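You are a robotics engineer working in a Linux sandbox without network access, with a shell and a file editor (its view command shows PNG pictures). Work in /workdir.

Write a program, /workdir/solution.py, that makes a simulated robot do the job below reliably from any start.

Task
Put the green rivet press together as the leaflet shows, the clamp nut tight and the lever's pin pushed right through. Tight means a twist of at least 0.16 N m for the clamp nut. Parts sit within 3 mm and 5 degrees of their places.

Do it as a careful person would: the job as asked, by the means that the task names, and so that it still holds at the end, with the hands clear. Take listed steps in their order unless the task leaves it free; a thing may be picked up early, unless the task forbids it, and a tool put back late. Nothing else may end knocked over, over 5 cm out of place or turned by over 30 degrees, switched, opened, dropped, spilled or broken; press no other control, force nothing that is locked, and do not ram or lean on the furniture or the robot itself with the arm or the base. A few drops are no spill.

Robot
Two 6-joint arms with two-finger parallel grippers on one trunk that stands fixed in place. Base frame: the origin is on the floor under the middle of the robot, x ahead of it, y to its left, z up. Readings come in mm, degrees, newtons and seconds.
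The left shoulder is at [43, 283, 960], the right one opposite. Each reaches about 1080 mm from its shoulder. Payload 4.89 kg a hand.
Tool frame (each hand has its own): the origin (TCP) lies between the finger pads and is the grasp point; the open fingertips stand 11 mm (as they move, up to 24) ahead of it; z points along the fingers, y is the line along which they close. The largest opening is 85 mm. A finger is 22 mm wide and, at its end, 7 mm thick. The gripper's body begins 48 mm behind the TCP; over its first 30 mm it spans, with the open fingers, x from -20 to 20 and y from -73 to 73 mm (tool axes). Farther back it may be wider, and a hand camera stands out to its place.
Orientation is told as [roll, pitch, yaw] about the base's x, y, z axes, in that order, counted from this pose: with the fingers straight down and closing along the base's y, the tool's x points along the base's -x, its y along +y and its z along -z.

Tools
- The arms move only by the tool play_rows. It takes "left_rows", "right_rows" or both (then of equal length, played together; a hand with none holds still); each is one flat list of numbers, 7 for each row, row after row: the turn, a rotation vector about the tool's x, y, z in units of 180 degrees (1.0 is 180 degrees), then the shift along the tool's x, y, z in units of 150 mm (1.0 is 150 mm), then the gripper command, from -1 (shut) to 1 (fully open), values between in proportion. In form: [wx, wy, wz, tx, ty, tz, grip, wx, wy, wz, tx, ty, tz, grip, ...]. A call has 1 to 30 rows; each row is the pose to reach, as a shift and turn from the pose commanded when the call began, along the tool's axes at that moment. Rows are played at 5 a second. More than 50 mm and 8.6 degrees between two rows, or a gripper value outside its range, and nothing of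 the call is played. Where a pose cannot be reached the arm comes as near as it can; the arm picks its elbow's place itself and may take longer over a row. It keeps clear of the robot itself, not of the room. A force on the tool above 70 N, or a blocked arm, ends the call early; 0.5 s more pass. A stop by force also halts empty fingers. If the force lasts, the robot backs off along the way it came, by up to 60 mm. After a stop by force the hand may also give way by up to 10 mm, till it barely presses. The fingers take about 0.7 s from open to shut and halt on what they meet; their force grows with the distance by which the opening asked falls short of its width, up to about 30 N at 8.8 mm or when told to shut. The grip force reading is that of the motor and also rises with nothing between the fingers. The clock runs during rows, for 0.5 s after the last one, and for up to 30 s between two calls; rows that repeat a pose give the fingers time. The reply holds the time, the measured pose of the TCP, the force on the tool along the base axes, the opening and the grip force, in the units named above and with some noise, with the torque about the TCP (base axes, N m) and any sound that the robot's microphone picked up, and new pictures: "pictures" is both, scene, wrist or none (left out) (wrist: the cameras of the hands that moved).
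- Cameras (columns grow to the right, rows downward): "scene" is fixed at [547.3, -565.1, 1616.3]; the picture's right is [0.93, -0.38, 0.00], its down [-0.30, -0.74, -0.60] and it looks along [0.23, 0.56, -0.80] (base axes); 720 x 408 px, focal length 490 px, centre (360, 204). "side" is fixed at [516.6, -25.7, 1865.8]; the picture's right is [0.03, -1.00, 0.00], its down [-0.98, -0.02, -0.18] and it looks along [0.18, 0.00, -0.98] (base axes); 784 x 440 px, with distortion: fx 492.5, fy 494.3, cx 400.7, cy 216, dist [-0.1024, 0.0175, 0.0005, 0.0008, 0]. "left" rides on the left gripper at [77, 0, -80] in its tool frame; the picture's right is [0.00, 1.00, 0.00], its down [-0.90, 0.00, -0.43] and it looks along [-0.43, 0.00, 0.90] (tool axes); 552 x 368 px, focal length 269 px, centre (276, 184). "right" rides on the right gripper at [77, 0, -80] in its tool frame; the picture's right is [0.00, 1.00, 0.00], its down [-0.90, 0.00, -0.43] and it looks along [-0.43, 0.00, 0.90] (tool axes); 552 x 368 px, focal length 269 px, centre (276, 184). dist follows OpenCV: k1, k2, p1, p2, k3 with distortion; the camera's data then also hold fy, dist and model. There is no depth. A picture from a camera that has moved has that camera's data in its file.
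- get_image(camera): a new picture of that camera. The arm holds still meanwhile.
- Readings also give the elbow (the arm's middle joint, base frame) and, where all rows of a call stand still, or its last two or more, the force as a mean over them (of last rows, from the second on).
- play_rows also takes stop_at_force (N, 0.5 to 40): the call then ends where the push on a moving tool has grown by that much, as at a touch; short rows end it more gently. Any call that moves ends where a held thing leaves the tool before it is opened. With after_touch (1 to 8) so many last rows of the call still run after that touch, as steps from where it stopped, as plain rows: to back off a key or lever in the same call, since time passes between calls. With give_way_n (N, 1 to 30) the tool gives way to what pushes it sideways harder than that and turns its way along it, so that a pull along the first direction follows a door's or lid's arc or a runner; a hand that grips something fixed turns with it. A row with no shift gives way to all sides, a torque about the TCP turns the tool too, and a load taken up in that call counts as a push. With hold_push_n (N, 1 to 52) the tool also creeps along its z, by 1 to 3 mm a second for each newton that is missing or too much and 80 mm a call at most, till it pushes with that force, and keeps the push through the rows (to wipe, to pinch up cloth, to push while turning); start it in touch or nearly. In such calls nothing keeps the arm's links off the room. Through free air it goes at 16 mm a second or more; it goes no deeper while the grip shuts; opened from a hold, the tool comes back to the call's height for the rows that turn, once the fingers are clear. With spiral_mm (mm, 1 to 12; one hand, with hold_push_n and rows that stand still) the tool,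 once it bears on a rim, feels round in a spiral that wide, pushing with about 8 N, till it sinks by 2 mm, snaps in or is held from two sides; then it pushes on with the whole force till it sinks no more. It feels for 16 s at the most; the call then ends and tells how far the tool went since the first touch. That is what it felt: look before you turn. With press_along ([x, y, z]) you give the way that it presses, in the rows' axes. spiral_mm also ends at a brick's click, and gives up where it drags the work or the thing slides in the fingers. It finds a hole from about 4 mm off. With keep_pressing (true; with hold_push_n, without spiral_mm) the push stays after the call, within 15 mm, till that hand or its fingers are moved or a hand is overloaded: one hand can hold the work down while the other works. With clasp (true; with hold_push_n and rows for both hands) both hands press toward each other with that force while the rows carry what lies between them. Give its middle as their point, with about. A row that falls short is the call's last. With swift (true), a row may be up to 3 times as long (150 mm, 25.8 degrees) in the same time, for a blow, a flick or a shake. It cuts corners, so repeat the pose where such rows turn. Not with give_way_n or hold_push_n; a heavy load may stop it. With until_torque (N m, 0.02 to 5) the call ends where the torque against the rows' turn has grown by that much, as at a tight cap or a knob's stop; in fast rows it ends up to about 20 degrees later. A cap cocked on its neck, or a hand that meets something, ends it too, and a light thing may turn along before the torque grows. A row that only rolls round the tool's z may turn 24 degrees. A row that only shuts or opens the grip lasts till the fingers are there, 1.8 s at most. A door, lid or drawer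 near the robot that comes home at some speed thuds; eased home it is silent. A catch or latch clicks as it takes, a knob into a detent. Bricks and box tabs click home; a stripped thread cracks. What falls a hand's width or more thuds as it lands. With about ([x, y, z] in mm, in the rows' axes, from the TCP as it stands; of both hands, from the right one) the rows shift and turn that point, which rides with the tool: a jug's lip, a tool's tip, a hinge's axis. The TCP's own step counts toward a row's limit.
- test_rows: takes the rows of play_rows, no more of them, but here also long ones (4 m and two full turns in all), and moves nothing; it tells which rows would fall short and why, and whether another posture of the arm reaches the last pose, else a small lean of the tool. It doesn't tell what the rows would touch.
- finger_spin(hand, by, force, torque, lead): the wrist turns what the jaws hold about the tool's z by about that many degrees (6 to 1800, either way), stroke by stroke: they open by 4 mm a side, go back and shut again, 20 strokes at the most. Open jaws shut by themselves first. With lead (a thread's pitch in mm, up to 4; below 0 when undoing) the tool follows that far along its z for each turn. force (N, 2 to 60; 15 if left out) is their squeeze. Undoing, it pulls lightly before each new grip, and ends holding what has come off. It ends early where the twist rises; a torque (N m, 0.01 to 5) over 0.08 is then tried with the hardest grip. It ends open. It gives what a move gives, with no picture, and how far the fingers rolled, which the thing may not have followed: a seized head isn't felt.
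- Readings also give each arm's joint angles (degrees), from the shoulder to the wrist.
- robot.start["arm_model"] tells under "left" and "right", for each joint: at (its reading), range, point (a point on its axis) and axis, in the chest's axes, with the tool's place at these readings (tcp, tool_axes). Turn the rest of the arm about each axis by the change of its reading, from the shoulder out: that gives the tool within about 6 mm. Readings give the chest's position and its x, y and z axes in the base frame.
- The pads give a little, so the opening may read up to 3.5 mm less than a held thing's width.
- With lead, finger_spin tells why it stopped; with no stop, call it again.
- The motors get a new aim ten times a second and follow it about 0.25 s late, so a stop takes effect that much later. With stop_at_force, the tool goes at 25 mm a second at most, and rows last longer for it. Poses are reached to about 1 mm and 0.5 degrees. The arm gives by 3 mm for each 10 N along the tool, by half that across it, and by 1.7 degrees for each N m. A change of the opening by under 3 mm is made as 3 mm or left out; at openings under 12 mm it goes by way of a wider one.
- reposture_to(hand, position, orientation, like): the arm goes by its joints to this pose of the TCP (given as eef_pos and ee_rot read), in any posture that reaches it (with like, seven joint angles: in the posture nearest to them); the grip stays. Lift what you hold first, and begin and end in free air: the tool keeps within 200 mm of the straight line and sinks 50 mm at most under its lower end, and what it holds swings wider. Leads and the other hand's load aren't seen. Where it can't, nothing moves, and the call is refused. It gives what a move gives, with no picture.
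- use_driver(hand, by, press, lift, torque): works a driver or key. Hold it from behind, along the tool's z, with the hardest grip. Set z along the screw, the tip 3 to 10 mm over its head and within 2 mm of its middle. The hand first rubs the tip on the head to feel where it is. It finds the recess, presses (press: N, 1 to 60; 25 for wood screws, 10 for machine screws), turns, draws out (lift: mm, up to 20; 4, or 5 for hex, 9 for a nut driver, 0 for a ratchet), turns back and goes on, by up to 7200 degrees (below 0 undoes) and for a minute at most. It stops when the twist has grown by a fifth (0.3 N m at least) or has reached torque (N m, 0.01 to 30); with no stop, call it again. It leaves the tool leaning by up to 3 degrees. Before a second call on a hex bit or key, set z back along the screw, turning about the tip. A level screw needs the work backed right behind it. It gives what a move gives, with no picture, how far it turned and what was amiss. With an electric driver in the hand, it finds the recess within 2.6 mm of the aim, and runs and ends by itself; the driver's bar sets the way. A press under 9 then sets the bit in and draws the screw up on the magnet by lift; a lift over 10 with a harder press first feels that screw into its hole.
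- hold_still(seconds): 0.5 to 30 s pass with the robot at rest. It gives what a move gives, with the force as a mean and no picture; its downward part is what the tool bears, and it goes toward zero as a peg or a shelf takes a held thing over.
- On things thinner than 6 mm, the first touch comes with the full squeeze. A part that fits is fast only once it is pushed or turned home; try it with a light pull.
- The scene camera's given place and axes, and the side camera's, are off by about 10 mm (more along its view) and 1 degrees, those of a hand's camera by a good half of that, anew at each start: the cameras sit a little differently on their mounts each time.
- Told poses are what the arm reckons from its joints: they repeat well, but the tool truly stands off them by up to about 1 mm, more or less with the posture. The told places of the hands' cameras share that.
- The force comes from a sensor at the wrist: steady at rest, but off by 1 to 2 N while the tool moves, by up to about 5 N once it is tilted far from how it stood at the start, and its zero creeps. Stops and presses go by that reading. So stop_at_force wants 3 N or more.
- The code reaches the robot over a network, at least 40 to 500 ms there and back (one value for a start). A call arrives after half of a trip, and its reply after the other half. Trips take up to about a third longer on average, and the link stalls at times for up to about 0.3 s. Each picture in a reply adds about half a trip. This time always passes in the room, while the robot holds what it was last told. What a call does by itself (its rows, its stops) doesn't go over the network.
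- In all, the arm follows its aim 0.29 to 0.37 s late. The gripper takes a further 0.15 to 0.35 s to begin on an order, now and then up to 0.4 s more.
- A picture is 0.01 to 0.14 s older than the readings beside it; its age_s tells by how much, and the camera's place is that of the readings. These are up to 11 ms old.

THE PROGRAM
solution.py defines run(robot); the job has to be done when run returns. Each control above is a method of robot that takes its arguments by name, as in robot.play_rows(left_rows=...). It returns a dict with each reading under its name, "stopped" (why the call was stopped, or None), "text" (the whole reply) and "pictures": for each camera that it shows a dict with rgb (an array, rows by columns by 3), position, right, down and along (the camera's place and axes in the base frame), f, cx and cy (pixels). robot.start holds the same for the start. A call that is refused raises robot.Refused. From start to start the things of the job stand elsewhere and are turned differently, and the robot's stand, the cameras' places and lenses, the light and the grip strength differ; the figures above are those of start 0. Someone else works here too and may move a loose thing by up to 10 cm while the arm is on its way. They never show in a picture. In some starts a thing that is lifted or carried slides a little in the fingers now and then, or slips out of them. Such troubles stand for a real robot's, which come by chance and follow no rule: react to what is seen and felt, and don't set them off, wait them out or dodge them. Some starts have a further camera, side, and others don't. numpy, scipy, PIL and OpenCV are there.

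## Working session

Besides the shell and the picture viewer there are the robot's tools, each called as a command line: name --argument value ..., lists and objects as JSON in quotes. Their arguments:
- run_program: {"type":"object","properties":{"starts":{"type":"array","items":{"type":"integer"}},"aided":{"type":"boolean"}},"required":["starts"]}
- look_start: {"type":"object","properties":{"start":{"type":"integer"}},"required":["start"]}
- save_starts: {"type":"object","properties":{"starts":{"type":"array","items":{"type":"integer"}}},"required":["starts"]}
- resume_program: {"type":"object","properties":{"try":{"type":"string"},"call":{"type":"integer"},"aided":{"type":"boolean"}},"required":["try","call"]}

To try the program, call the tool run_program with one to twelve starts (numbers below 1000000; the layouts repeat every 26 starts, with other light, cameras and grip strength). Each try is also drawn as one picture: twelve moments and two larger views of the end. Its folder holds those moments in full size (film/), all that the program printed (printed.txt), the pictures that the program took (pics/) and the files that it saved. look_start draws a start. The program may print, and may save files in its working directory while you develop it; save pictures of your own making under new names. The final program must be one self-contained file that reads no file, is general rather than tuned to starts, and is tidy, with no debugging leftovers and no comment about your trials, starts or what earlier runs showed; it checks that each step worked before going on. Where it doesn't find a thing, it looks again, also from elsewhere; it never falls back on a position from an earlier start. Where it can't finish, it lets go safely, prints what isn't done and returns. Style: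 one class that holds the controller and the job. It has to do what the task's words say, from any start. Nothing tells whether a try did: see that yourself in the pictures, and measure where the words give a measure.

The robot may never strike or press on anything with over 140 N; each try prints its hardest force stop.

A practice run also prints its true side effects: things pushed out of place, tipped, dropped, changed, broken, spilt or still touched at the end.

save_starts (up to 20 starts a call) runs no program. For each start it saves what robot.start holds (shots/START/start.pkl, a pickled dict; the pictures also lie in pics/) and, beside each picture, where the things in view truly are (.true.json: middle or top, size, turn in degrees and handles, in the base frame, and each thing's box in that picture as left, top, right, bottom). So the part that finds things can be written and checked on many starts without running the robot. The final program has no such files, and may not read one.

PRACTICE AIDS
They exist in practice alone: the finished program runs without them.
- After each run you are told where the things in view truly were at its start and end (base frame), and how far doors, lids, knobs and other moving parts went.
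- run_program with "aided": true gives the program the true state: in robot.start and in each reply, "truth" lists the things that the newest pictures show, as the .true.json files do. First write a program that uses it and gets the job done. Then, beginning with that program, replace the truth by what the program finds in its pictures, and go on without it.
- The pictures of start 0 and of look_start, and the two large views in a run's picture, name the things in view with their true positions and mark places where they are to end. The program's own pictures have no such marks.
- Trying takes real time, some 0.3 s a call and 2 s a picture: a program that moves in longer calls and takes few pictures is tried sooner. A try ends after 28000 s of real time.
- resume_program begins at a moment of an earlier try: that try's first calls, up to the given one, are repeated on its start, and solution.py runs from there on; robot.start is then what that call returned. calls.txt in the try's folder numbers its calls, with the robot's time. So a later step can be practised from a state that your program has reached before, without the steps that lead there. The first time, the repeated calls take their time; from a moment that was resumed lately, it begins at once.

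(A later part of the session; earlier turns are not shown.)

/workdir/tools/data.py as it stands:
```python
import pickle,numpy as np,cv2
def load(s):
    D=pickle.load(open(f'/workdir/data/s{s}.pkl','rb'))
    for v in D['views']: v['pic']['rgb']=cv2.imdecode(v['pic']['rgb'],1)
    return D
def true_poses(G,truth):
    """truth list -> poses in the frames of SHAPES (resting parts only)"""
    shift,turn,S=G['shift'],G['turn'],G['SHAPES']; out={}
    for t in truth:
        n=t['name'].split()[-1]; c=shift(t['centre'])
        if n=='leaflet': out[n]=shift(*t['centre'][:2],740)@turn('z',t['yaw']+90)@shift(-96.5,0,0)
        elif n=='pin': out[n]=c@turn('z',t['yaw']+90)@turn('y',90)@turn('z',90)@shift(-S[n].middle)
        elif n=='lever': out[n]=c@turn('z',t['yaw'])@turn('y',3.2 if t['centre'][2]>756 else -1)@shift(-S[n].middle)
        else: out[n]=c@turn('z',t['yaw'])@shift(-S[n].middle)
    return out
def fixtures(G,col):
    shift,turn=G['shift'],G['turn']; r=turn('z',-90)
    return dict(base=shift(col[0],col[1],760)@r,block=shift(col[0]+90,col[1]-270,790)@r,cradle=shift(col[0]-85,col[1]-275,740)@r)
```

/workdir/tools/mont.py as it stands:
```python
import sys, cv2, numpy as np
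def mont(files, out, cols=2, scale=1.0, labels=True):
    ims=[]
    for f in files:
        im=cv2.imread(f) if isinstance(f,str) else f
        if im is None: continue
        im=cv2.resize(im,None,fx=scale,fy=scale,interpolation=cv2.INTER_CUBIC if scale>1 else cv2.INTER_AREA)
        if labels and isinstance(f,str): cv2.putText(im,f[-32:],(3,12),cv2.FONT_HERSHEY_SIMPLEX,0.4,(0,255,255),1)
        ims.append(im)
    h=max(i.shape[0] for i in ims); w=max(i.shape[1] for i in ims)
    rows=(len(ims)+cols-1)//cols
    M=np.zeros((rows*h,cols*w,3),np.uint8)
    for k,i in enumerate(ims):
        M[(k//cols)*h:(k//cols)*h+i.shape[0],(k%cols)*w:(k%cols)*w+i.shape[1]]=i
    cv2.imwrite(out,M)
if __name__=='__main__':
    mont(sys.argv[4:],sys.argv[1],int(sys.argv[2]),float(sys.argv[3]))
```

run_program --starts '[20,55,57,63]' --aided true

```text
start 20: the program ran to its end; ended at 3238 s after 1201 calls; force stops 0; side effects: rp nut on the floor; rp spring is still touched; picture: runs/050_start20/film.png
truly, at the start (base frame, mm): brass rivet die middle [930.0, -170.0, 793.0], turned -90.0 degrees; die guard middle [924.0, 103.0, 749.0], turned -167.0 degrees; column collar middle [742.0, -17.0, 770.0], turned -169.0 degrees; press head middle [879.0, 480.0, 786.0], turned -43.0 degrees; return spring middle [729.0, 53.0, 755.0], turned -61.0 degrees; press ram middle [727.0, -73.0, 787.0], turned -109.0 degrees; press lever middle [772.0, -253.0, 751.0], turned -180.0 degrees; pivot pin middle [790.0, -351.0, 748.0], turned -82.0 degrees; clamp nut middle [856.0, 259.0, 748.0], turned -142.0 degrees
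truly, at the end (base frame, mm): brass rivet die middle [840.0, 0.0, 763.0], turned -74.0 degrees; die guard middle [840.0, 1.0, 769.0], turned 164.0 degrees; column collar middle [841.0, 100.0, 790.0], turned -94.0 degrees; press head middle [840.0, 60.0, 865.0], turned -91.0 degrees; return spring middle [730.0, -1.0, 775.0], turned -120.0 degrees; press ram middle [727.0, -73.0, 787.0], turned -109.0 degrees; press lever middle [772.0, -253.0, 751.0], turned -180.0 degrees; pivot pin middle [790.0, -351.0, 748.0], turned -82.0 degrees; clamp nut middle [1217.0, 344.0, 21.0], turned 40.0 degrees; leaflet middle [1068.0, 41.0, 873.0], turned -88.0 degrees
[1201 3235s] END cpu 946

start 55: the program ran to its end; ended at 2387 s after 931 calls; force stops 0; side effects: none; picture: runs/050_start55/film.png
truly, at the start (base frame, mm): brass rivet die middle [880.0, -70.0, 793.0], turned -90.0 degrees; die guard middle [632.0, 390.0, 749.0], turned 24.0 degrees; column collar middle [918.0, 234.0, 770.0], turned -154.0 degrees; press head middle [843.0, 488.0, 786.0], turned 100.0 degrees; return spring middle [706.0, 30.0, 755.0], turned 87.0 degrees; press ram middle [715.0, 246.0, 787.0], turned -3.0 degrees; press lever middle [771.0, -125.0, 751.0], turned -79.0 degrees; pivot pin middle [864.0, -193.0, 748.0], turned -98.0 degrees; clamp nut middle [845.0, 299.0, 748.0], turned -113.0 degrees
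truly, at the end (base frame, mm): brass rivet die middle [790.0, 100.0, 763.0], turned -119.0 degrees; die guard middle [789.0, 100.0, 769.0], turned -178.0 degrees; column collar middle [791.0, 200.0, 790.0], turned -107.0 degrees; press head middle [790.0, 161.0, 866.0], turned -90.0 degrees; return spring middle [791.0, 99.0, 864.0], turned 60.0 degrees; press ram middle [744.0, -302.0, 750.0], turned 109.0 degrees; press lever middle [771.0, -125.0, 751.0], turned -79.0 degrees; pivot pin middle [864.0, -193.0, 748.0], turned -98.0 degrees; clamp nut middle [790.0, 200.0, 858.0], turned -100.0 degrees
Not done: ram, lever, pin, straightening
[931 2387s] END cpu 506

start 57: the program ran to its end; ended at 2648 s after 1122 calls; force stops 0; side effects: none; picture: runs/050_start57/film.png
truly, at the start (base frame, mm): brass rivet die middle [880.0, -270.0, 793.0], turned -90.0 degrees; die guard middle [905.0, 139.0, 749.0], turned -94.0 degrees; column collar middle [639.0, -32.0, 770.0], turned 152.0 degrees; press head middle [697.0, 249.0, 786.0], turned -165.0 degrees; return spring middle [791.0, -355.0, 755.0], turned 54.0 degrees; press ram middle [727.0, -331.0, 787.0], turned 54.0 degrees; press lever middle [620.0, -255.0, 751.0], turned 100.0 degrees; pivot pin middle [953.0, -273.0, 748.0], turned -60.0 degrees; clamp nut middle [907.0, -5.0, 748.0], turned 115.0 degrees
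truly, at the end (base frame, mm): brass rivet die middle [790.0, -100.0, 763.0], turned 74.0 degrees; die guard middle [790.0, -100.0, 769.0], turned -96.0 degrees; column collar middle [789.0, 0.0, 790.0], turned 171.0 degrees; press head middle [790.0, -40.0, 866.0], turned -90.0 degrees; return spring middle [791.0, -100.0, 864.0], turned 10.0 degrees; press ram middle [790.0, -100.0, 844.0], turned 139.0 degrees; press lever middle [790.0, -166.0, 898.0], turned -90.0 degrees; pivot pin middle [780.0, -64.0, 901.0], turned -90.0 degrees; clamp nut middle [790.0, 0.0, 858.0], turned 112.0 degrees
[1122 2648s] END cpu 485

start 63: the program ran to its end; ended at 2550 s after 962 calls; force stops 0; side effects: none; picture: runs/050_start63/film.png
truly, at the start (base frame, mm): brass rivet die middle [880.0, -170.0, 793.0], turned -90.0 degrees; die guard middle [660.0, 248.0, 749.0], turned -60.0 degrees; column collar middle [682.0, 160.0, 770.0], turned 116.0 degrees; press head middle [944.0, 191.0, 786.0], turned 146.0 degrees; return spring middle [996.0, -35.0, 755.0], turned -146.0 degrees; press ram middle [889.0, -49.0, 787.0], turned -125.0 degrees; press lever middle [706.0, -104.0, 751.0], turned -33.0 degrees; pivot pin middle [778.0, -359.0, 748.0], turned -95.0 degrees; clamp nut middle [810.0, 297.0, 748.0], turned -108.0 degrees
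truly, at the end (base frame, mm): brass rivet die middle [790.0, 0.0, 763.0], turned -105.0 degrees; die guard middle [790.0, 1.0, 769.0], turned -135.0 degrees; column collar middle [790.0, 100.0, 790.0], turned -89.0 degrees; press head middle [791.0, 61.0, 866.0], turned -89.0 degrees; return spring middle [791.0, 0.0, 864.0], turned -148.0 degrees; press ram middle [791.0, 0.0, 844.0], turned -75.0 degrees; press lever middle [792.0, -66.0, 897.0], turned -89.0 degrees; pivot pin middle [781.0, 36.0, 901.0], turned -89.0 degrees; clamp nut middle [790.0, 100.0, 858.0], turned -157.0 degrees
Not done: straightening
[962 2550s] END cpu 442
```

```bash
cd /workdir; sed -n '/STEP fit nut/,$p' runs/050_start20/log.txt | grep -v anchor | cut -c1-190 | head -110
```

```text
[302 750s] STEP fit nut cpu 149
[305 759s]     polish nut col 0.57 sup 0.83 roll -0.00 err [0.4 0.4 0. ] true [856.0, 259.0, 748.0] yaw -142 tilt 0
[308 764s]     polish nut col 0.56 sup 0.67 roll -0.00 err [0.2 0.3 0.2] true [856.0, 259.0, 748.0] yaw -142 tilt 0
[314 774s]     hold nut gap 41.3 F 43.7 shift [-0.  -0.2  0.2] turn [-0.   0.1  0. ] sup 0.72  err [-0.6  0.   1. ] true [857.0, 259.0, 792.0] yaw -142 tilt 0
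[320 792s]   LAID nut [791.  337.9 759.7] [-0.1 -1.   0. ]
[323 799s]     polish nut col 0.51 sup 0.51 roll 0.00 err [-0.5 -1.1 -0.3] true [799.0, 330.0, 760.0] yaw 173 tilt 90
[326 804s]     polish nut col 0.25 sup 0.44 roll 0.00 err [-1.6 -3.6 -0.3] true [799.0, 330.0, 760.0] yaw 173 tilt 90
[326 804s]   LOSE nut err [-0.5 -1.1 -0.3] true [799.0, 330.0, 760.0] yaw 173 tilt 90
[330 813s]   refind nut [799.5 330.2 759.7] up -0.0 views 1 col 0.50 sup 0.87 err [ 0.5  0.2 -0.3] 4s
[333 820s]   refind nut [799.  330.1 759.8] up 0.0 views 2 col 0.58 sup 0.91 err [-0.   0.1 -0.2] 7s
[336 837s]     polish nut col 0.44 sup 0.49 roll 1.00 err [-0.6 -1.4  0. ] true [799.0, 330.0, 760.0] yaw 173 tilt 90
[339 841s]     polish nut col 0.31 sup 0.45 roll 1.00 err [0.1 0.5 0.3] true [799.0, 330.0, 760.0] yaw 173 tilt 90
[345 852s]     hold nut gap 40.8 F 44.1 shift [-0.4 -0.  -0.5] turn [0. 0. 0.] sup 0.45  err [0.3 0.2 0.9] true [799.0, 330.0, 805.0] yaw 173 tilt 90
[353 875s]   LAID nut [ 850.  -120.   755.2] [-0.  0. -1.]
[353 875s]   LOSE nut err [  51.  -450.   -57.8] true [799.0, 330.0, 805.0] yaw 173 tilt 90
[361 897s]   refind nut [ 848.8 -118.8  747.1] up 1.0 views 1 col 0.24 sup 0.60  5s
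[364 905s]   refind nut [ 848.8 -118.9  747.1] up 1.0 views 2 col 0.26 sup 0.66  10s
[364 905s]   plan nut left cost 3.4 open 59 w 41 pick [ 844.2 -114.3  767.7] yaw -45 lean 20 -> [835.6 104.9 886.4] yaw -45 lean 20 9s
[374 947s]     polish nut col 0.52 sup 0.51 roll 0.00 
[378 953s]     polish nut col 0.60 sup 0.42 roll 0.00 
[384 964s]     hold nut gap 40.3 F 43.4 shift [ 0.2 -0.2 -0.6] turn [ 0. -0. -0.] sup 0.25 DOUBT err [-1.5  1.9 -0.6] true [849.0, -119.0, 793.0] yaw 180 tilt 180
[387 972s]     head [ 0.1  0.1 61.8] [-0.1  1.8  0.7] sup 0.39 err [-0.  -0.2  1. ] true [841.0, 60.0, 865.0] yaw -89 tilt 2
[387 972s]     hold nut gap 40.3 F 42.8 shift [ 0.2 -0.3 -0.6] turn [ 0. -0. -0.] sup 0.26 DOUBT err [-2.   2.  -0.6] true [842.0, 99.0, 885.0] yaw 180 tilt 180
[391 983s]   ACROSS nut [839.7, 20.4, 1002.5] [0.0, -40.0, 89.8] 10s
[393 983s]     head [ 0.2  0.6 60.5] [-0.1  0.9  0.5] sup 0.59 err [0.3 0.4 0.4] true [841.0, 60.0, 865.0] yaw -89 tilt 2
[393 983s]     hold nut gap 40.3 F 43.7 shift [-1.9 -0.3 -0.5] turn [-0.   4.2  0. ] sup 0.44  err [-0.5  0.6  0.1] true [842.0, 99.0, 885.0] yaw 180 tilt 180
[394 987s]     correct nut 4.00 [-2.3  1.7 -2.5] [-3.1 -3.  -0. ]
[396 987s]     head [ 0.2  0.7 60.6] [-0.   1.   0.4] sup 0.57 err [0.3 0.3 0.4] true [841.0, 60.0, 865.0] yaw -89 tilt 2
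[396 987s]     hold nut gap 40.3 F 43.1 shift [-0.6  0.   0.7] turn [ 0.  0. -0.] sup 0.40  err [ 0.1 -0.1 -0.3] true [841.0, 100.0, 883.0] yaw 180 tilt 175
[397 990s]     correct nut 1.21 [-0.9  0.3  0.6] [ 0.2  0.2 -0. ]
[399 990s]     head [ 0.2  0.7 60.6] [-0.   1.   0.4] sup 0.56 err [0.3 0.3 0.4] true [841.0, 60.0, 865.0] yaw -89 tilt 2
[399 990s]     hold nut gap 40.3 F 42.9 shift [-0.9 -0.1  0.8] turn [ 0.  0. -0.] sup 0.34  err [ 0.9 -0.6 -0.7] true [840.0, 100.0, 884.0] yaw 180 tilt 175
[400 994s]     correct nut 1.19 [-0.7  0.8 -0.1] [ 0.1  0.1 -0. ]
[403 998s]     head [ 0.3  0.8 60.6] [-0.1  1.1  0.3] sup 0.54 err [0.4 0.1 0.3] true [841.0, 60.0, 865.0] yaw -89 tilt 2
[403 998s]     hold nut gap 40.3 F 43.0 shift [-1.2 -0.1  1. ] turn [ 0.  0. -0.] sup 0.36  err [ 1.8 -1.8 -1.4] true [840.0, 100.0, 867.0] yaw 180 tilt 176
[403 998s]   push nut  0.5 [1.4, -0.6, -0.2]
[409 1013s]     head [ 0.3  0.7 60.2] [ 0.   0.6 -0.1] sup 0.42 err [-0.1  0.5  0.2] true [841.0, 60.0, 865.0] yaw -89 tilt 2
[409 1013s]   sits nut False [-0.2  0.1  0.6] sup 0.38 col 0.36 views 1 worth 0.07 least 0.00 err [-0.   0.4  0.3] true [840.0, 100.0, 866.0] yaw -180 tilt 180
[418 1029s]   refind nut [ 752.2 -241.   747.2] up -1.0 views 3 col 0.33 sup 0.56 err [ -87.8 -341.  -118.8] 8s
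[418 1029s]   sits nut False [-0.7 -1.5 -1.7] sup 0.39 col 0.25 views 3 worth 0.05 least 0.10 err [-0.5 -1.2 -2. ] true [840.0, 100.0, 866.0] yaw -180 tilt 180
[418 1029s]   LOSE nut err [ 1.8 -1.8 -0.4] true [840.0, 100.0, 866.0] yaw -180 tilt 180
[418 1029s] TROUBLE RuntimeError('the nut does not sit in its place') ['logged', 'fit', 'fit']
nut: the nut does not sit in its place
[421 1043s] STEP fit nut cpu 208
[433 1067s]   refind nut [ 795.4 -608.5  747.2] up -1.0 views 3 col 0.32 sup 0.65 err [ -44.6 -708.5 -118.8] 7s
[433 1067s]   sits nut False [-0.5 -1.4 -1.9] sup 0.40 col 0.27 views 3 worth 0.06 least 0.13 err [-0.4 -1.1 -2.2] true [840.0, 100.0, 866.0] yaw -180 tilt 180
[436 1081s]   refind nut [937.2  79.2 767.2] up -1.0 views 1 col 0.12 sup 0.40 err [ 97.2 -20.8 -98.8] 5s
[439 1088s]   refind nut [ 840.1 -267.9  747.2] up -1.0 views 2 col 0.28 sup 0.45 err [   0.1 -367.9 -118.8] 7s
[446 1113s]   refind nut [ 629.2 -345.4  779.7] up 0.0 views 3 col 0.27 sup 0.37 err [-210.8 -445.4  -86.3] 7s
[451 1130s]   refind nut [ 628.4 -599.2  767.2] up 1.0 views 4 col 0.26 sup 0.45 err [-211.6 -699.2  -98.8] 10s
[481 1198s]   refind nut [843.7 684.5 779.7] up 0.0 views 10 col 0.24 sup 0.38 err [  3.7 584.5 -86.3] 16s
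[487 1229s]   refind nut [ 628.4 -599.2  767.2] up 1.0 views 11 col 0.26 sup 0.45 err [-211.6 -699.2  -98.8] 19s
[494 1265s]   refind nut [627.2 305.8 779.7] up -0.0 views 12 col 0.29 sup 0.30 err [-212.8  205.8  -86.3] 21s
[500 1304s]   refind nut [627.  233.1 779.8] up 0.0 views 13 col 0.32 sup 0.36 err [-213.   133.1  -86.2] 23s
[506 1338s] TROUBLE RuntimeError('the nut is not to be seen') ['fit', 'fetch', 'bring_near', 'locate']
nut: the nut is not to be seen
[509 1345s] STEP fit nut cpu 322
[526 1374s]   refind nut [ 795.2 -608.7  747.2] up -1.0 views 3 col 0.29 sup 0.55 err [ -44.8 -708.7 -118.8] 7s
[526 1374s]   sits nut False [-0.6 -1.5 -1.6] sup 0.40 col 0.26 views 3 worth 0.06 least 0.09 err [-0.4 -1.2 -1.9] true [840.0, 100.0, 866.0] yaw -180 tilt 180
[529 1387s]   refind nut [944.9  84.1 767.2] up -1.0 views 1 col 0.16 sup 0.34 err [104.9 -15.9 -98.8] 3s
[532 1395s]   refind nut [900.5  73.  747.2] up -1.0 views 2 col 0.13 sup 0.57 err [  60.5  -27.  -118.8] 7s
[536 1408s]   refind nut [ 870.9 -267.6  747.2] up -1.0 views 3 col 0.21 sup 0.48 err [  30.9 -367.6 -118.8] 9s
[543 1435s]   refind nut [888.9  78.1 772.3] up -1.0 views 4 col 0.13 sup 0.70 err [ 48.9 -21.9 -93.7] 12s
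[567 1498s]   refind nut [852.8 674.  759.7] up 0.0 views 10 col 0.14 sup 0.46 err [  12.8  574.  -106.3] 16s
[574 1530s]   refind nut [627.  308.6 779.9] up 0.0 views 11 col 0.29 sup 0.39 err [-213.   208.6  -86.1] 21s
[578 1558s]   refind nut [1034.5  704.3  759.2] up -0.2 views 12 col 0.27 sup 0.40 err [ 194.5  604.3 -106.8] 21s
[583 1593s]   refind nut [842.9 681.5 779.8] up -0.0 views 13 col 0.22 sup 0.26 err [  2.9 581.5 -86.2] 27s
[587 1626s] TROUBLE RuntimeError('the nut is not to be seen') ['fit', 'fetch', 'bring_near', 'locate']
nut: the nut is not to be seen
[590 1633s] STEP fit nut cpu 441
[602 1656s]   refind nut [ 797.1 -596.1  759.7] up 0.0 views 3 col 0.25 sup 0.73 err [ -42.9 -696.1 -106.3] 8s
[602 1656s]   sits nut False [-0.1 -0.1 -3.6] sup 0.64 col 0.27 views 3 worth 0.15 least 0.14 err [ 0.1  0.3 -3.9] true [840.0, 100.0, 866.0] yaw -180 tilt 180
[602 1656s]   plan nut left cost 2.3 open 59 w 41 pick [837.7 101.6 880.6] yaw -30 lean 10 -> [838.9 102.7 884.3] yaw -60 lean 10 6s
[605 1676s]     polish nut col 0.25 sup 0.65 roll 0.01 err [-0.3  0.2 -4. ] true [840.0, 100.0, 866.0] yaw -180 tilt 180
[608 1681s]     polish nut col 0.30 sup 0.58 roll 0.01 err [-0.  -0.1 -3.8] true [840.0, 100.0, 866.0] yaw -180 tilt 180
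[614 1692s]     hold nut gap 41.9 F 44.0 shift [-0.1 -0.4 -0.1] turn [ 0. -0. -0.] sup 0.34  err [-0.7  0.6 -2.9] true [840.0, 99.0, 910.0] yaw -180 tilt 179
[617 1697s]     head [ 0.   1.1 60.6] [0.1 0.8 0.1] sup 0.40 err [0.4 0.7 0.6] true [841.0, 60.0, 865.0] yaw -89 tilt 2
[617 1697s]     hold nut gap 41.9 F 43.4 shift [-0.  -0.2 -0.1] turn [-0. -0.  0.] sup 0.32 DOUBT err [ 0.3  0.6 -3.3] true [840.0, 100.0, 887.0] yaw 165 tilt 179
[622 1710s]   ACROSS nut [840.0, -8.8, 976.4] [0.6, -55.2, 89.4] 13s
[624 1710s]     head [ 0.3  0.2 60.3] [-0.1  0.8  0.7] sup 0.55 err [0.  0.4 0.1] true [841.0, 60.0, 865.0] yaw -89 tilt 2
[624 1710s]     hold nut gap 41.9 F 43.2 shift [-0.2 -0.3  0.2] turn [ 0. -0. -0.] sup 0.36  err [-0.7 -0.3 -4.1] true [840.0, 100.0, 887.0] yaw 165 tilt 179
[625 1713s]     correct nut 1.11 [0.7 0.6 0.3] [ 0.2 -0.3  0. ]
[628 1717s]     head [ 0.1  0.5 60.1] [-0.   1.   0.5] sup 0.55 err [ 0.2  0.4 -0.1] true [841.0, 60.0, 865.0] yaw -89 tilt 2
[628 1717s]     hold nut gap 41.9 F 43.9 shift [-1.   0.  -3.6] turn [ 0. -0. -0.] sup 0.37  err [ 0.3  0.2 -0.2] true [840.0, 100.0, 867.0] yaw 165 tilt 180
[628 1717s]   push nut  -2.5 [0.4, -0.5, -0.4]
[634 1732s]     head [ 0.2 -0.  60.1] [0.  0.6 0.1] sup 0.38 
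[634 1732s]   sits nut False [-1.   0.2 -2.8] sup 0.65 col 0.22 views 1 worth 0.14 least 0.00 
[643 1748s]   refind nut [ 797.5 -607.8  747.2] up -1.0 views 3 col 0.32 sup 0.62  7s
[643 1748s]   sits nut False [-0.6 -1.6 -1.7] sup 0.38 col 0.27 views 3 worth 0.05 least 0.12 
[643 1748s]   LOSE nut 
[643 1748s] TROUBLE RuntimeError('the nut does not sit in its place') ['logged', 'fit', 'fit']
nut: the nut does not sit in its place
[646 1762s] STEP fit nut cpu 468
[657 1784s]   refind nut [ 796.  -609.3  747.2] up -1.0 views 3 col 0.30 sup 0.57  8s
[657 1784s]   sits nut False [-0.   0.1 -3.9] sup 0.71 col 0.25 views 3 worth 0.18 least 0.10 
[657 1784s]   plan nut left cost 2.4 open 59 w 41 pick [839.3 103.3 881.9] yaw -75 lean 10 -> [838.8 102.9 885.7] yaw -60 lean 10 9s
[660 1806s]     polish nut col 0.16 sup 0.67 roll 0.01 
[663 1810s]     polish nut col 0.45 sup 0.55 roll 0.01 
[669 1821s]     hold nut gap 41.9 F 43.4 shift [ 0.5 -0.4 -0.2] turn [ 0. -0. -0.] sup 0.32  err [ 0.   0.4 -2.8] true [839.0, 100.0, 910.0] yaw 165 tilt 180
[672 1826s]     head [ 0.4  0.2 60.4] [-0.   0.6  0.3] sup 0.51 err [-0.2  0.5  0.4] true [841.0, 60.0, 865.0] yaw -89 tilt 2
[672 1826s]     hold nut gap 41.9 F 43.2 shift [ 0.3 -0.3  0.2] turn [ 0. -0.  0.] sup 0.38  err [-0.5  0.4 -3. ] true [840.0, 100.0, 886.0] yaw -180 tilt 180
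[673 1828s]     correct nut 0.75 [ 0.8 -0.1  0.1] [-0.1  0.2 -0. ]
[675 1832s]     head [ 0.5  0.2 60.2] [-0.   0.5  0.3] sup 0.48 err [-0.3  0.5  0.3] true [841.0, 60.0, 865.0] yaw -89 tilt 2
[675 1832s]   push nut  -3.1 [0.3, -0.4, -0.3]
[675 1832s] TROUBLE RuntimeError('the nut does not sit right in the hand') ['insert', 'insert', 'check_hold', 'check_hold']
nut: the nut does not sit right in the hand
[679 1842s] STEP fit nut cpu 485
[684 1849s]     head [ 0.4  0.3 60.4] [-0.   0.6  0.4] sup 0.50 err [-0.2  0.5  0.4] true [841.0, 60.0, 865.0] yaw -89 tilt 2
[684 1849s]     hold nut gap 41.9 F 43.3 shift [ 0.6 -0.4 -0. ] turn [-0. -0.  0.] sup 0.39 DOUBT err [-0.5  1.  -3.2] true [840.0, 100.0, 887.0] yaw -180 tilt 180
[687 1858s]   ACROSS nut [811.0, -5.3, 977.1] [0.2, -54.9, 74.8] 10s
```

```bash
cd /workdir && sed -n '/STEP fit ram/,$p' runs/050_start55/log.txt | grep -v anchor | cut -c1-190 | head -50; echo ......; sed -n '/STEP fit lever/,$p' runs/050_start63/log.txt | grep -v anchor | cut -c1-190 | head -80
```

```text
[683 1645s] STEP fit ram cpu 252
[686 1655s]     polish ram col 0.64 sup 0.76 roll -0.00 err [-0.3  0.2  0.5] true [715.0, 246.0, 787.0] yaw -3 tilt 0
[689 1660s]     polish ram col 0.49 sup 0.67 roll -0.00 err [-0.2  0.3  0.6] true [715.0, 246.0, 787.0] yaw -3 tilt 0
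[695 1669s]     hold ram gap 26.8 F 23.2 shift [-0.1  0.  -0. ] turn [ 0.  0. -0.] sup 0.62  err [ 0.1  0.3 -0. ] true [715.0, 246.0, 832.0] yaw -4 tilt 1
      STOP 697 stopped in row 7 (left hand): the held thing left the tool; the commanded pose is now the measured one
[697 1680s] TROUBLE RuntimeError('the left hand was stopped on its way') ['fit', 'lay', 'set_down', 'travel']
ram: the left hand was stopped on its way
[697 1680s]   LOSE ram err [  15.  -545.   -25.9] true [715.0, 246.0, 832.0] yaw -4 tilt 1
[701 1688s] STEP fit ram cpu 258
[703 1691s] TROUBLE RuntimeError('there is no free way for the left hand') ['fit', 'inspect', 'look_at', 'travel']
ram: there is no free way for the left hand
[706 1698s] STEP fit ram cpu 259
[717 1720s]   refind spring [790.7  99.2 865.4] up 1.0 views 3 col 0.61 sup 0.71 err [-0.3  0.2  1.4] 16s
[717 1720s]   sits spring True [ 1.   0.1 -1.5] sup 0.66 col 0.60 views 3 worth 0.30 least 0.00 err [-0.4  1.3 -0.9] true [791.0, 99.0, 864.0] yaw 60 tilt 179
[723 1749s]   refind ram [ 744.3 -304.3  750.3] up 0.1 views 1 col 0.41 sup 0.48 err [ 0.3 -2.3  0.3] 5s
[726 1757s]   refind ram [ 744.4 -304.1  750.4] up 0.1 views 2 col 0.44 sup 0.56 err [ 0.4 -2.1  0.4] 8s
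[726 1757s]   plan ram left cost 5.7 open 46 w 28 pick [ 693.2 -299.6  772.5] yaw -185 lean -30 -> [780.8  85.2 897.8] yaw 59 lean 55 1s
[729 1772s] TROUBLE RuntimeError('there is no free way for the left hand') ['fit', 'fetch', 'pick', 'travel']
ram: there is no free way for the left hand
[732 1780s] STEP fit ram cpu 288
[745 1803s]   refind spring [790.8  99.2 865.2] up 1.0 views 3 col 0.61 sup 0.77 err [-0.2  0.2  1.2] 19s
[745 1803s]   sits spring True [ 1.1 -0.2 -1.6] sup 0.73 col 0.60 views 3 worth 0.38 least 0.00 err [-0.3  1.1 -1. ] true [791.0, 99.0, 864.0] yaw 60 tilt 179
[745 1803s]   plan ram left cost 5.9 open 46 w 28 pick [ 687.7 -299.1  770.3] yaw -185 lean -45 -> [782.2  87.6 903.1] yaw 59 lean 40 1s
[745 1803s] TROUBLE RuntimeError('there is no free way for the left hand') ['fit', 'fetch', 'pick', 'travel']
ram: there is no free way for the left hand
[748 1826s] STEP fit ram cpu 306
[759 1848s]   refind spring [790.5  99.1 865.7] up 1.0 views 3 col 0.62 sup 0.73 err [-0.5  0.1  1.7] 16s
[759 1848s]   sits spring True [ 0.9 -0.  -1.3] sup 0.69 col 0.61 views 3 worth 0.34 least 0.00 err [-0.5  1.2 -0.7] true [791.0, 99.0, 864.0] yaw 60 tilt 179
[759 1848s]   plan ram left cost 5.7 open 46 w 28 pick [ 693.2 -299.6  772.5] yaw -185 lean -30 -> [780.8  85.2 897.8] yaw 59 lean 55 0s
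[759 1848s] TROUBLE RuntimeError('there is no free way for the left hand') ['fit', 'fetch', 'pick', 'travel']
ram: there is no free way for the left hand
[762 1872s] STEP fit ram cpu 323
[773 1894s]   refind spring [790.7  99.1 865.5] up 1.0 views 3 col 0.60 sup 0.80 err [-0.3  0.1  1.5] 14s
[773 1894s]   sits spring True [ 0.9 -0.  -1.5] sup 0.68 col 0.61 views 3 worth 0.33 least 0.00 err [-0.5  1.2 -0.9] true [791.0, 99.0, 864.0] yaw 60 tilt 179
[773 1894s]   plan ram left cost 5.7 open 46 w 28 pick [ 693.2 -299.6  772.5] yaw -185 lean -30 -> [780.8  85.2 897.8] yaw 59 lean 55 0s
[773 1894s] TROUBLE RuntimeError('there is no free way for the left hand') ['fit', 'fetch', 'pick', 'travel']
ram: there is no free way for the left hand
[776 1916s] STEP fit ram cpu 338
[787 1938s]   refind spring [790.8  99.3 865.4] up 1.0 views 3 col 0.60 sup 0.77 err [-0.2  0.3  1.4] 15s
[787 1938s]   sits spring True [ 0.9  0.1 -1.3] sup 0.66 col 0.61 views 3 worth 0.31 least 0.00 err [-0.5  1.4 -0.7] true [791.0, 99.0, 864.0] yaw 60 tilt 179
[787 1938s]   plan ram left cost 5.7 open 46 w 28 pick [ 693.2 -299.6  772.5] yaw -185 lean -30 -> [780.8  85.2 897.8] yaw 59 lean 55 0s
[787 1938s] TROUBLE RuntimeError('there is no free way for the left hand') ['fit', 'fetch', 'pick', 'travel']
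ram: there is no free way for the left hand
[790 1961s] STEP fit ram cpu 354
[801 1983s]   refind spring [790.7  99.1 865.3] up 1.0 views 3 col 0.59 sup 0.66 err [-0.3  0.1  1.3] 20s
[801 1983s]   sits spring True [ 0.9 -0.  -1.5] sup 0.65 col 0.61 views 3 worth 0.30 least 0.00 err [-0.5  1.2 -1. ] true [791.0, 99.0, 864.0] yaw 60 tilt 179
[801 1983s]   plan ram left cost 5.7 open 46 w 28 pick [ 693.2 -299.6  772.5] yaw -185 lean -30 -> [780.8  85.2 897.8] yaw 59 lean 55 0s
[801 1983s] TROUBLE RuntimeError('there is no free way for the left hand') ['fit', 'fetch', 'pick', 'travel']
ram: there is no free way for the left hand
[804 2008s] STEP fit ram cpu 372
......
[740 2082s] STEP fit lever cpu 373
[745 2097s]     polish lever col 0.73 sup 0.67 roll 0.02 err [-0.2  0.1 -0.1] true [706.0, -104.0, 751.0] yaw -33 tilt 1
[748 2103s]     polish lever col 0.33 sup 0.74 roll -0.01 err [-1.2  1.1 -0.1] true [706.0, -104.0, 751.0] yaw -33 tilt 1
[754 2114s]     hold lever gap 9.9 F 35.9 shift [-0.4  0.3  0.5] turn [-0.   1.3 -0. ] sup 0.63 DOUBT err [-0.9  0.5 -0.7] true [706.0, -104.0, 796.0] yaw -33 tilt 1
[760 2132s]   LAID lever [670  60]
[760 2132s]   LOSE lever err [-36.  164.  -45.1] true [706.0, -104.0, 796.0] yaw -33 tilt 1
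[763 2137s]   refind lever [669.8  59.4 750. ] up 1.0 views 1 col 0.83 sup 0.70 err [-0.2  1.4 -1. ] 10s
[767 2152s]   refind lever [669.7  59.4 749.9] up 1.0 views 2 col 0.90 sup 0.78 err [-0.3  1.4 -1.1] 24s
[767 2152s]   plan lever right cost 1.4 open 28 w 10 pick [669.7  47.1 770.5] yaw 89 lean 20 -> [788.3 -77.4 927.7] yaw 89 lean 18 0s
[767 2152s]   plan pin none 0s
[767 2152s]   RELAY pin right cost 3.3 open 36 w 18 pick [ 754.7 -357.2  769.3] yaw -7 lean 15 -> [707.2 240.  769.2] yaw 0 lean 15 2s
[775 2192s]     polish pin col 0.49 sup 0.74 roll 1.00 err [ 0.4 -0.2 -0.8] true [778.0, -359.0, 748.0] yaw -95 tilt 90
[779 2199s]     polish pin col 0.42 sup 0.81 roll 1.00 err [ 0.7 -0.4 -0.7] true [778.0, -359.0, 748.0] yaw -95 tilt 90
[787 2213s]     hold pin gap 18.0 F 35.3 shift [-0.6 -0.1 -0.2] turn [-0.   0.  -0.1] sup 0.82  err [0.1 0.6 0.3] true [778.0, -360.0, 792.0] yaw -95 tilt 90
[795 2237s]   plan pin left cost 4.3 open 36 w 18 pick [707.2 240.  769.2] yaw 0 lean 15 -> [756.9  36.9 922.8] yaw -1 lean 15 1s
[803 2260s]     polish pin col 0.42 sup 0.74 roll 1.00 err [-0.1  0.9 -0.9] true [730.0, 239.0, 748.0] yaw -90 tilt 90
[806 2265s]     polish pin col 0.40 sup 0.81 roll 1.00 err [-0.   0.6 -0.9] true [730.0, 239.0, 748.0] yaw -90 tilt 90
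[812 2277s]     hold pin gap 18.0 F 36.1 shift [-0.3  0.1 -0.2] turn [-0.  0.  0.] sup 0.79  err [ 0.3  0.1 -0.9] true [730.0, 240.0, 793.0] yaw -90 tilt 90
[812 2277s]   plan lever right cost 1.4 open 28 w 10 pick [669.7  47.1 770.5] yaw 89 lean 20 -> [788.3 -77.4 927.7] yaw 89 lean 18 0s
[820 2296s]     polish lever col 0.41 sup 0.68 roll -0.17 err [-0.7  1.  -1. ] true [670.0, 58.0, 751.0] yaw -90 tilt 9
[825 2304s]     polish lever col 0.65 sup 0.71 roll -0.17 err [-0.6 14.7 -0.9] true [670.0, 58.0, 751.0] yaw -90 tilt 9
[825 2304s]   plan lever right cost 1.4 open 28 w 10 pick [669.5  60.4 770.7] yaw 90 lean 20 -> [788.3 -77.6 927.6] yaw 89 lean 19 0s
[831 2313s]     polish lever col 0.41 sup 0.75 roll -0.17 err [-0.6  0.7 -1. ] true [670.0, 58.0, 751.0] yaw -90 tilt 9
[831 2313s]   plan lever right cost 1.4 open 28 w 10 pick [669.5  46.4 770.6] yaw 90 lean 20 -> [788.3 -77.6 927.6] yaw 89 lean 19 0s
[837 2322s]     polish lever col 0.41 sup 0.70 roll -0.17 err [-0.7  1.2 -1. ] true [670.0, 58.0, 751.0] yaw -90 tilt 9
[841 2330s]     polish lever col 0.59 sup 0.64 roll -0.16 err [-0.5 13.  -1.1] true [670.0, 58.0, 751.0] yaw -90 tilt 9
[841 2330s]   plan lever right cost 1.4 open 28 w 10 pick [669.7  58.7 770.5] yaw 90 lean 20 -> [788.3 -77.5 927.6] yaw 89 lean 19 0s
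[846 2338s]     polish lever col 0.41 sup 0.72 roll -0.16 err [-0.5  1.  -1.2] true [670.0, 58.0, 751.0] yaw -90 tilt 9
[846 2338s]   plan lever right cost 1.4 open 28 w 10 pick [669.6  46.7 770.4] yaw 90 lean 20 -> [788.3 -77.6 927.6] yaw 89 lean 19 0s
[851 2345s]     polish lever col 0.41 sup 0.72 roll -0.13 err [-0.3  1.  -1.3] true [670.0, 58.0, 751.0] yaw -90 tilt 9
[854 2351s]     polish lever col 0.60 sup 0.65 roll -0.17 err [-0.6 13.  -1.1] true [670.0, 58.0, 751.0] yaw -90 tilt 9
[854 2351s]   plan lever right cost 1.4 open 28 w 10 pick [669.5  58.7 770.5] yaw 90 lean 20 -> [788.3 -77.6 927.6] yaw 89 lean 19 0s
[860 2360s]     polish lever col 0.41 sup 0.77 roll -0.17 err [-0.7  1.  -1.1] true [670.0, 58.0, 751.0] yaw -90 tilt 9
[860 2360s] TROUBLE RuntimeError('the lever could not be taken') ['logged', 'hang_lever', 'hang_lever', 'fetch']
lever: the lever could not be taken
[863 2368s] STEP fit lever cpu 421
[863 2368s]   plan lever right cost 2.4 open 28 w 10 pick [669.4  42.8 770.1] yaw 90 lean 30 -> [788.3 -81.4 927.3] yaw 89 lean 29 0s
[868 2375s]     polish lever col 0.40 sup 0.73 roll -0.15 err [-0.5  0.6 -1. ] true [670.0, 58.0, 751.0] yaw -90 tilt 9
[872 2382s]     polish lever col 0.64 sup 0.61 roll -0.17 err [-0.5 15.9 -0.9] true [670.0, 58.0, 751.0] yaw -90 tilt 9
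[872 2382s]   plan lever right cost 2.4 open 28 w 10 pick [669.6  57.7 770.2] yaw 90 lean 30 -> [788.3 -81.4 927.3] yaw 89 lean 29 0s
[878 2392s]     polish lever col 0.40 sup 0.69 roll -0.16 err [-0.5  0.7 -0.9] true [670.0, 58.0, 751.0] yaw -90 tilt 9
[878 2392s]   plan lever right cost 2.4 open 28 w 10 pick [669.6  42.5 770.2] yaw 90 lean 30 -> [788.3 -81.5 927.3] yaw 89 lean 29 0s
[883 2399s]     polish lever col 0.40 sup 0.75 roll -0.17 err [-0.7  0.6 -0.9] true [670.0, 58.0, 751.0] yaw -90 tilt 9
[886 2405s]     polish lever col 0.38 sup 0.75 roll -0.17 err [-0.4  0.5 -0.6] true [670.0, 58.0, 751.0] yaw -90 tilt 9
[892 2417s]     hold lever gap 9.9 F 35.6 shift [-0.4 -0.  -0.3] turn [ 0.  -0.9 -0.2] sup 0.65  err [-0.3  0.6  0.3] true [669.0, 58.0, 796.0] yaw -90 tilt 1
[900 2437s]   ACROSS lever [765.0, 8.5, 977.9] [0.5, -55.2, -0.3] 12s
[902 2437s]     head [-0.5  0.4 60.8] [-0.   0.8 -0.7] sup 0.73 err [-0.5  0.3 -0.2] true [790.0, 61.0, 866.0] yaw -91 tilt 1
[902 2437s]     hold lever gap 9.9 F 35.8 shift [-0.1 -0.1 -1.1] turn [ 0.  -1.3 -0.1] sup 0.76  err [-1.  -0.   0.3] true [788.0, -94.0, 915.0] yaw -90 tilt 2
[903 2441s]     correct lever 4.25 [ 0.9  1.  -1.4] [-1.1  0.3 -0.3]
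[905 2441s]     head [-0.4  0.3 60.9] [-0.   0.7 -0.7] sup 0.68 err [-0.6  0.3 -0.1] true [790.0, 61.0, 866.0] yaw -91 tilt 1
[905 2441s]     hold lever gap 9.9 F 35.6 shift [ 0.2 -0.1  0.1] turn [0.  0.1 0. ] sup 0.71  err [-1.   0.6  0.7] true [788.0, -94.0, 913.0] yaw -91 tilt 3
[906 2446s]     correct lever 1.21 [0.7 0.  0.1] [-0.2  0.   0.2]
[908 2446s]     head [-0.3  0.2 61. ] [ 0.   0.7 -0.9] sup 0.72 err [-0.9  0.2  0. ] true [790.0, 61.0, 866.0] yaw -91 tilt 1
[908 2446s]     hold lever gap 9.9 F 35.9 shift [ 0.3  0.  -0.2] turn [ 0. -0. -0.] sup 0.72  err [-0.1  0.4  0.8] true [789.0, -94.0, 913.0] yaw -91 tilt 3
[909 2450s]     correct lever 2.14 [-2.1  0.2  0.3] [-0.3 -0.   0. ]
[911 2450s]     head [-0.2  0.4 60.9] [ 0.   0.7 -0.7] sup 0.73 err [-0.6  0.1 -0.1] true [790.0, 61.0, 866.0] yaw -91 tilt 1
[911 2450s]     hold lever gap 9.9 F 36.2 shift [-0.5 -0.   0.3] turn [0. 0. 0.] sup 0.68  err [-0.4  0.5  0.5] true [787.0, -94.0, 913.0] yaw -90 tilt 3
[912 2454s]     correct lever 1.73 [ 0.8 -0.2  0.3] [ 0.2 -0.1 -0.3]
[914 2459s]     head [-0.2  0.4 60.9] [ 0.   0.7 -0.7] sup 0.07 err [-0.6  0.1 -0.1] true [790.0, 61.0, 866.0] yaw -91 tilt 1
[914 2459s]     hold lever gap 9.9 F 36.0 shift [-0.2  0.  -0.2] turn [-0.  -0.2 -0. ] sup 0.71  err [-0.1  0.3  0.5] true [788.0, -66.0, 907.0] yaw -91 tilt 3
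[914 2459s]   push lever  -0.1 [0.2, 0.4, 0.1]
[919 2467s]     head [-0.3  0.9 60.2] [ 0.   0.6 -0.3] sup 0.73 err [ 0.1  0.3 -0.8] true [790.0, 61.0, 866.0] yaw -91 tilt 1
[919 2467s]     hold pin gap 18.0 F 36.2 shift [-0.3  0.1 -0.3] turn [0. 0. 0.] sup 0.71  err [-0.1  0.2 -0.1] true [741.0, 37.0, 902.0] yaw -91 tilt 90
[920 2470s]     correct pin 1.39 [ 0.3 -0.3 -1.2] [0.  0.2 0.4]
[922 2470s]     head [-0.3  0.9 60.1] [ 0.   0.6 -0.4] sup 0.73 err [ 0.1  0.2 -0.8] true [790.0, 61.0, 866.0] yaw -91 tilt 1
[922 2470s]     hold pin gap 18.0 F 36.1 shift [ 1.   0.1 -1.4] turn [0. 0. 0.] sup 0.79  err [-1.3  0.3  0.8] true [741.0, 37.0, 901.0] yaw -91 tilt 90
[923 2473s]     correct pin 1.85 [ 1.4 -0.3 -1.1] [0.  0.2 0.4]
[925 2473s]     head [-0.3  0.9 60.1] [ 0.   0.6 -0.4] sup 0.74 err [ 0.1  0.2 -0.9] true [790.0, 61.0, 866.0] yaw -91 tilt 1
[925 2473s]     hold pin gap 18.0 F 35.7 shift [ 0.1 -0.  -0.1] turn [-0.  0.  0.] sup 0.78  err [-1.6  0.2  0.4] true [742.0, 37.0, 900.0] yaw -90 tilt 89
[926 2476s]     correct pin 0.76 [0.6 0.  0. ] [-0.  -0.3 -0.1]
[928 2482s]     head [-0.2  0.6 60.5] [0.  0.4 1.1] sup 0.74 err [-1.1  0.3 -0.3] true [792.0, 61.0, 866.0] yaw -89 tilt 1
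[928 2482s]     hold pin gap 18.0 F 35.4 shift [ 0.1  0.  -0.1] turn [-0.  0. -0.] sup 0.74  err [-1.2  0.4  0.4] true [782.0, 36.0, 901.0] yaw -90 tilt 89
[928 2482s]   push pin  -0.5 [-6.0, -0.3, 2.3]
[931 2489s]   pinned True [ 0.9 -0.8 -0.3] [-1.3, 0.2, -1.4]
[936 2501s]   home False [  1.4   3.5 -24. ] [-3.2, -1.1, 2.2]
[940 2506s]     head [-0.1  0.6 60.3] [0.  0.5 2. ] sup 0.70 err [-0.5  0.1 -0.6] true [792.0, 61.0, 866.0] yaw -88 tilt 1
[940 2506s]     hold lever gap 9.9 F 36.1 shift [-0.  -0.   0.2] turn [-0.   0.2  0.1] sup 0.61  err [0.1 0.5 0.5] true [790.0, -66.0, 906.0] yaw -92 tilt 3
[943 2510s]     head [-0.1  0.6 60.1] [0.1 0.5 0.9] sup 0.69 err [-0.3  0.1 -0.7] true [791.0, 61.0, 866.0] yaw -89 tilt 1
[943 2510s]     hold lever gap 9.9 F 35.6 shift [-0.  -0.1  0.1] turn [-0.   0.   0.1] sup 0.64  err [0.4 0.7 0.7] true [790.0, -66.0, 906.0] yaw -90 tilt 3
[946 2514s]     head [-0.   0.5 60.2] [0.1 0.6 0.3] sup 0.67 err [ 0.1 -0.  -0.7] true [790.0, 61.0, 866.0] yaw -90 tilt 1
```

```bash
cd /workdir && sed -n '/^\[946 /,$p' runs/050_start63/log.txt | grep -v anchor | cut -c1-170; echo ....; sed -n '/^\[687 /,$p' runs/050_start20/log.txt | grep -E "STEP|TROUBLE|sits|nip|STOP|SOUND|torque|push" | cut -c1-170 | head -50
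```

```text
[946 2514s]     head [-0.   0.5 60.2] [0.1 0.6 0.3] sup 0.67 err [ 0.1 -0.  -0.7] true [790.0, 61.0, 866.0] yaw -90 tilt 1
[946 2514s]     hold lever gap 9.9 F 36.1 shift [-0.5  0.1  0. ] turn [ 0.  -0.2  0. ] sup 0.77  err [-1.6  0.7  1.4] true [789.0, -66.0, 906.0] yaw -90 tilt 3
[949 2519s]     head [ 0.   0.6 60.2] [0.  0.6 0.3] sup 0.68 err [ 0.4 -0.1 -0.7] true [790.0, 61.0, 866.0] yaw -90 tilt 1
[949 2519s]     hold lever gap 9.9 F 35.9 shift [-0.1  0.1 -0.3] turn [ 0.  -0.2 -0.1] sup 0.72  err [-2.4  1.7  0.8] true [790.0, -67.0, 907.0] yaw -90 tilt 3
[955 2530s]     head [-0.   0.5 60.1] [0.  0.5 0.8] sup 0.73 err [-0.4  0.1 -0.7] true [791.0, 61.0, 866.0] yaw -89 tilt 1
[955 2530s]   sits lever False [ 2.8  0.1 -0.6] sup 0.77 col 0.35 views 2 worth 0.27 least 0.00 err [ 0.4  0.9 -0.3] true [792.0, -66.0, 897.0] yaw -89 tilt 3
Not done: straightening
[962 2550s] END cpu 442
....
[698 1871s] TROUBLE RuntimeError('the nut does not sit right in the hand') ['fit', 'line_up', 'check_hold', 'check_hold']
[707 1893s]   SHORT [843.4  86.8 941.6] [783.3 113.  940.2] time_s: 1893.0 | left_eef_pos: [783.3, 113.0, 940.2] | left_ee_rot: [0.5, 40.1, -74.9] | left_ft_force: [-0.8,
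      SOUND 710 heard: thud
[712 1909s] STEP fit nut cpu 492
[769 2161s] TROUBLE RuntimeError('the nut is not to be seen') ['fit', 'fetch', 'bring_near', 'locate']
[772 2168s] STEP fit nut cpu 609
[906 2516s] TROUBLE RuntimeError('the nut does not come within reach') ['fit', 'fit', 'fetch', 'bring_near']
[909 2523s] STEP fit nut cpu 721
[1025 2806s] TROUBLE RuntimeError('the nut does not come within reach') ['fit', 'fit', 'fetch', 'bring_near']
[1028 2812s] STEP fit nut cpu 810
[1150 3104s] TROUBLE RuntimeError('the nut does not come within reach') ['fit', 'fit', 'fetch', 'bring_near']
[1153 3110s] STEP fit nut cpu 899
[1201 3235s] TROUBLE KeyError('dev cap') ['move', 'follow', 'follow', 'g']
```

```bash
cd /workdir && export OMP_NUM_THREADS=1 OPENBLAS_NUM_THREADS=1 && sed -n '/^\[902 /,$p' runs/050_start63/log.txt | grep anchor | awk '{printf "%s ", $0; if (NR%2==0) print ""}' | cut -c1-150; sed -n 18,30p tools/off.py; for f in runs/04[3-9]*/log.txt runs/050*/log.txt; do sed -n '/  home /,$p' $f | grep -E "anchor right|hold lever|sits lever" | sed -E 's/.*anchor right \[ *([-0-9.]+).*/a\1/; s/.*hold lever.*err \[ *([-0-9.]+).*true \[([0-9]+).*/e\1@\2/; s/.*sits lever [A-Za-z]+ \[ *([-0-9.]+).*true \[([0-9]+).*/=> \1 @\2/' | tr '\n' ' '; echo " ${f:5:11}"; done | grep "=>"
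```

```text
[902 2437s]     anchor left [0.5 0.1 0.9] [904 2441s]     anchor right [-0.9  0.   0.2] 
[905 2441s]     anchor left [0.5 0.1 0.9] [907 2446s]     anchor right [ 0.3  0.  -0. ] 
[908 2446s]     anchor left [0.5 0.1 0.9] [910 2450s]     anchor right [ 0.1 -0.  -0.1] 
[911 2450s]     anchor left [ 0.6 -0.1  0.8] [914 2459s]     anchor right [ 0.1 -0.  -0.1] 
[918 2467s]     anchor left [ 0.1 -0.4 -0.1] [919 2467s]     anchor right [ 0.2  0.  -0. ] 
[921 2470s]     anchor left [ 0.2 -0.1 -0. ] [922 2470s]     anchor right [ 0.2  0.  -0. ] 
[924 2473s]     anchor left [-0.  -0.3 -0.1] [925 2473s]     anchor right [ 0.2  0.  -0. ] 
[928 2482s]     anchor left [ 0.3 -0.  -0. ] [939 2506s]     anchor right [ 0.1  0.1 -0. ] 
[940 2506s]     anchor left [ 0.  -0.3 -0. ] [942 2510s]     anchor right [ 0.4  0.1 -0.1] 
[943 2510s]     anchor left [-0.  -0.3 -0.1] [945 2514s]     anchor right [-1.9  0.   0.5] 
[946 2514s]     anchor left [-0.  -0.3 -0.1] [948 2519s]     anchor right [-2.2 -0.   0.5] 
[949 2519s]     anchor left [-0.  -0.3 -0.1] [954 2530s]     anchor right [0.5 0.  0.4] 
[955 2530s]     anchor left [ 0.  -0.3 -0.1] 
    def saved(self,run,n,state=True):
        f=f'/workdir/runs/{run}/view{n:04d}.pkl'; v=pickle.load(open(f,'rb')); v['h']=v['hand']; v['pic']['rgb']=cv2.imdecode(v['pic']['rgb'],1)
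        if state:
            for k in 'where mount mount_error bench bench_colour done'.split(): setattr(self,k,v[k])
            self.held={h:SimpleNamespace(**l) for h,l in v['held'].items()}; self.aim=dict(v['tools'])
        return self.view(v)
G=globals()
def numbers(run): return sorted(int(f[-8:-4]) for f in glob.glob(f'/workdir/runs/{run}/view*.pkl'))
def draw(b,view,things,sc=2,crop=None,flip=True):
    im=cv2.resize(view.rgb[...,::-1],None,fx=sc,fy=sc,interpolation=cv2.INTER_CUBIC); im=(255*(im/255.)**.8).astype(np.uint8); allp=[]
    for n,T in things.items():
        P=apply(T,outline_of(SHAPES[n],apply(invert(T),b.eye(view)[:3,3]))[0]); uv=b.project(view,P)[0]; allp.append(uv)
        for q in (uv[b.in_sight(view,n,T,P)]+.5)*sc-.5: cv2.circle(im,tuple(np.round(q*8).astype(int)),7,(255,0,255),-1,cv2.LINE_AA,3)
a-0.1 e0.5@840 a0. e-0.2@841 a-0. e0.2@839 a0.1 e0.1@839 a0.1 => 0.1 @840  043_start30
a-0.2 e-0.6@791 a-0.1 e-0.2@791 a-0.3 e-0.8@790 a0.2 => -0.4 @790  043_start32
a0.2 e1.@792 a0.1 e0.3@791 a0.4 e0.9@790 a0.1 => -0.1 @790  043_start33
a0.1 e-0.6@791 a-0. e-0.3@789 a0.1 => 0.4 @790  043_start40
a0.3 e0.4@791 a0.2 e0.1@790 a0.3 e0.4@789 a0.4 => 0.3 @790  043_start41
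a0.1 e-0.4@791 a0.3 e-0.3@790 a0.2 e-0.2@790 a0.2 e-0.3@789 a0.2 => -0.5 @789  043_start42
a0.1 e-0.7@792 a0.1 e-0.5@790 a0.2 e-0.6@790 a0.2 => 0. @790  043_start43
a0.2 e-0.1@792 a0.1 e0.1@790 a0.1 e-0.7@790 a0.1 e-0.3@789 a0.2 => -1.2 @788  043_start44
a-0. e-0.9@843 a0. e-0.5@840 a0.2 e-0.4@839 a0.2 => 0.5 @840  043_start45
a-0.8 e0.5@796 a-0.8 e-0.5@790 a-0.5 e-0.4@790 a-0.2 => 0.8 @790  044_start26
a0.3 e-0.3@791 a0.1 e-0.6@790 a0.2 e0.2@789 a0.3 => -0. @789  045_start52
a0.2 e-0.7@841 a0.1 e-0.9@840 a0. e-0.3@839 a0. => 0.3 @840  045_start53
a0.1 e0.@791 a0.1 e-0.3@790 a0.1 e-0.4@790 a0.2 => -0.1 @789  045_start55
a0.1 e0.@841 a-0.1 e0.3@840 a0.1 e-0.4@840 a0.1 => -0.1 @840  045_start56
a0.3 e0.4@792 a0.3 e-0.3@791 a0.2 e0.@790 a0.3 e0.3@789 a0.3 => 0. @790  045_start57
a-0.2 e-0.3@792 a-0.3 e0.5@790 a-0.4 e-0.5@789 a-0.3 => 0.2 @790  046_start54
a0.3 e-0.2@791 a0.4 e-0.1@790 a0.4 e0.1@789 a0.6 => 0.2 @790  046_start58
a0.9 e0.8@791 a0.9 e0.2@791 a0.8 e0.1@789 a0.5 => -0.2 @790  047_start59
a-0. e-1.1@793 a0.2 e-1.1@791 a0.1 e-0.3@789 a0.1 => 0. @790  047_start61
a-0. e-0.4@795 a-0.4 e-0.8@791 a-0.5 e0.1@789 a-0.2 => -0.3 @790  047_start62
a0.3 e0.3@842 a0.3 e0.5@840 a0.2 e0.9@839 a0.2 => 0.3 @840  049_start20
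a-0.3 e-0.4@790 a0.2 e-0.4@791 a0.3 e0.5@789 a0.5 => -0. @789  049_start63
a0.2 e0.8@792 a0.3 e0.7@790 a0.2 e0.1@790 a0.2 => 0.4 @790  050_start57
a0.1 e0.1@790 a0.4 e0.4@790 a-1.9 e-1.6@789 a-2.2 e-2.4@790 a0.5 => 2.8 @792  050_start63
```

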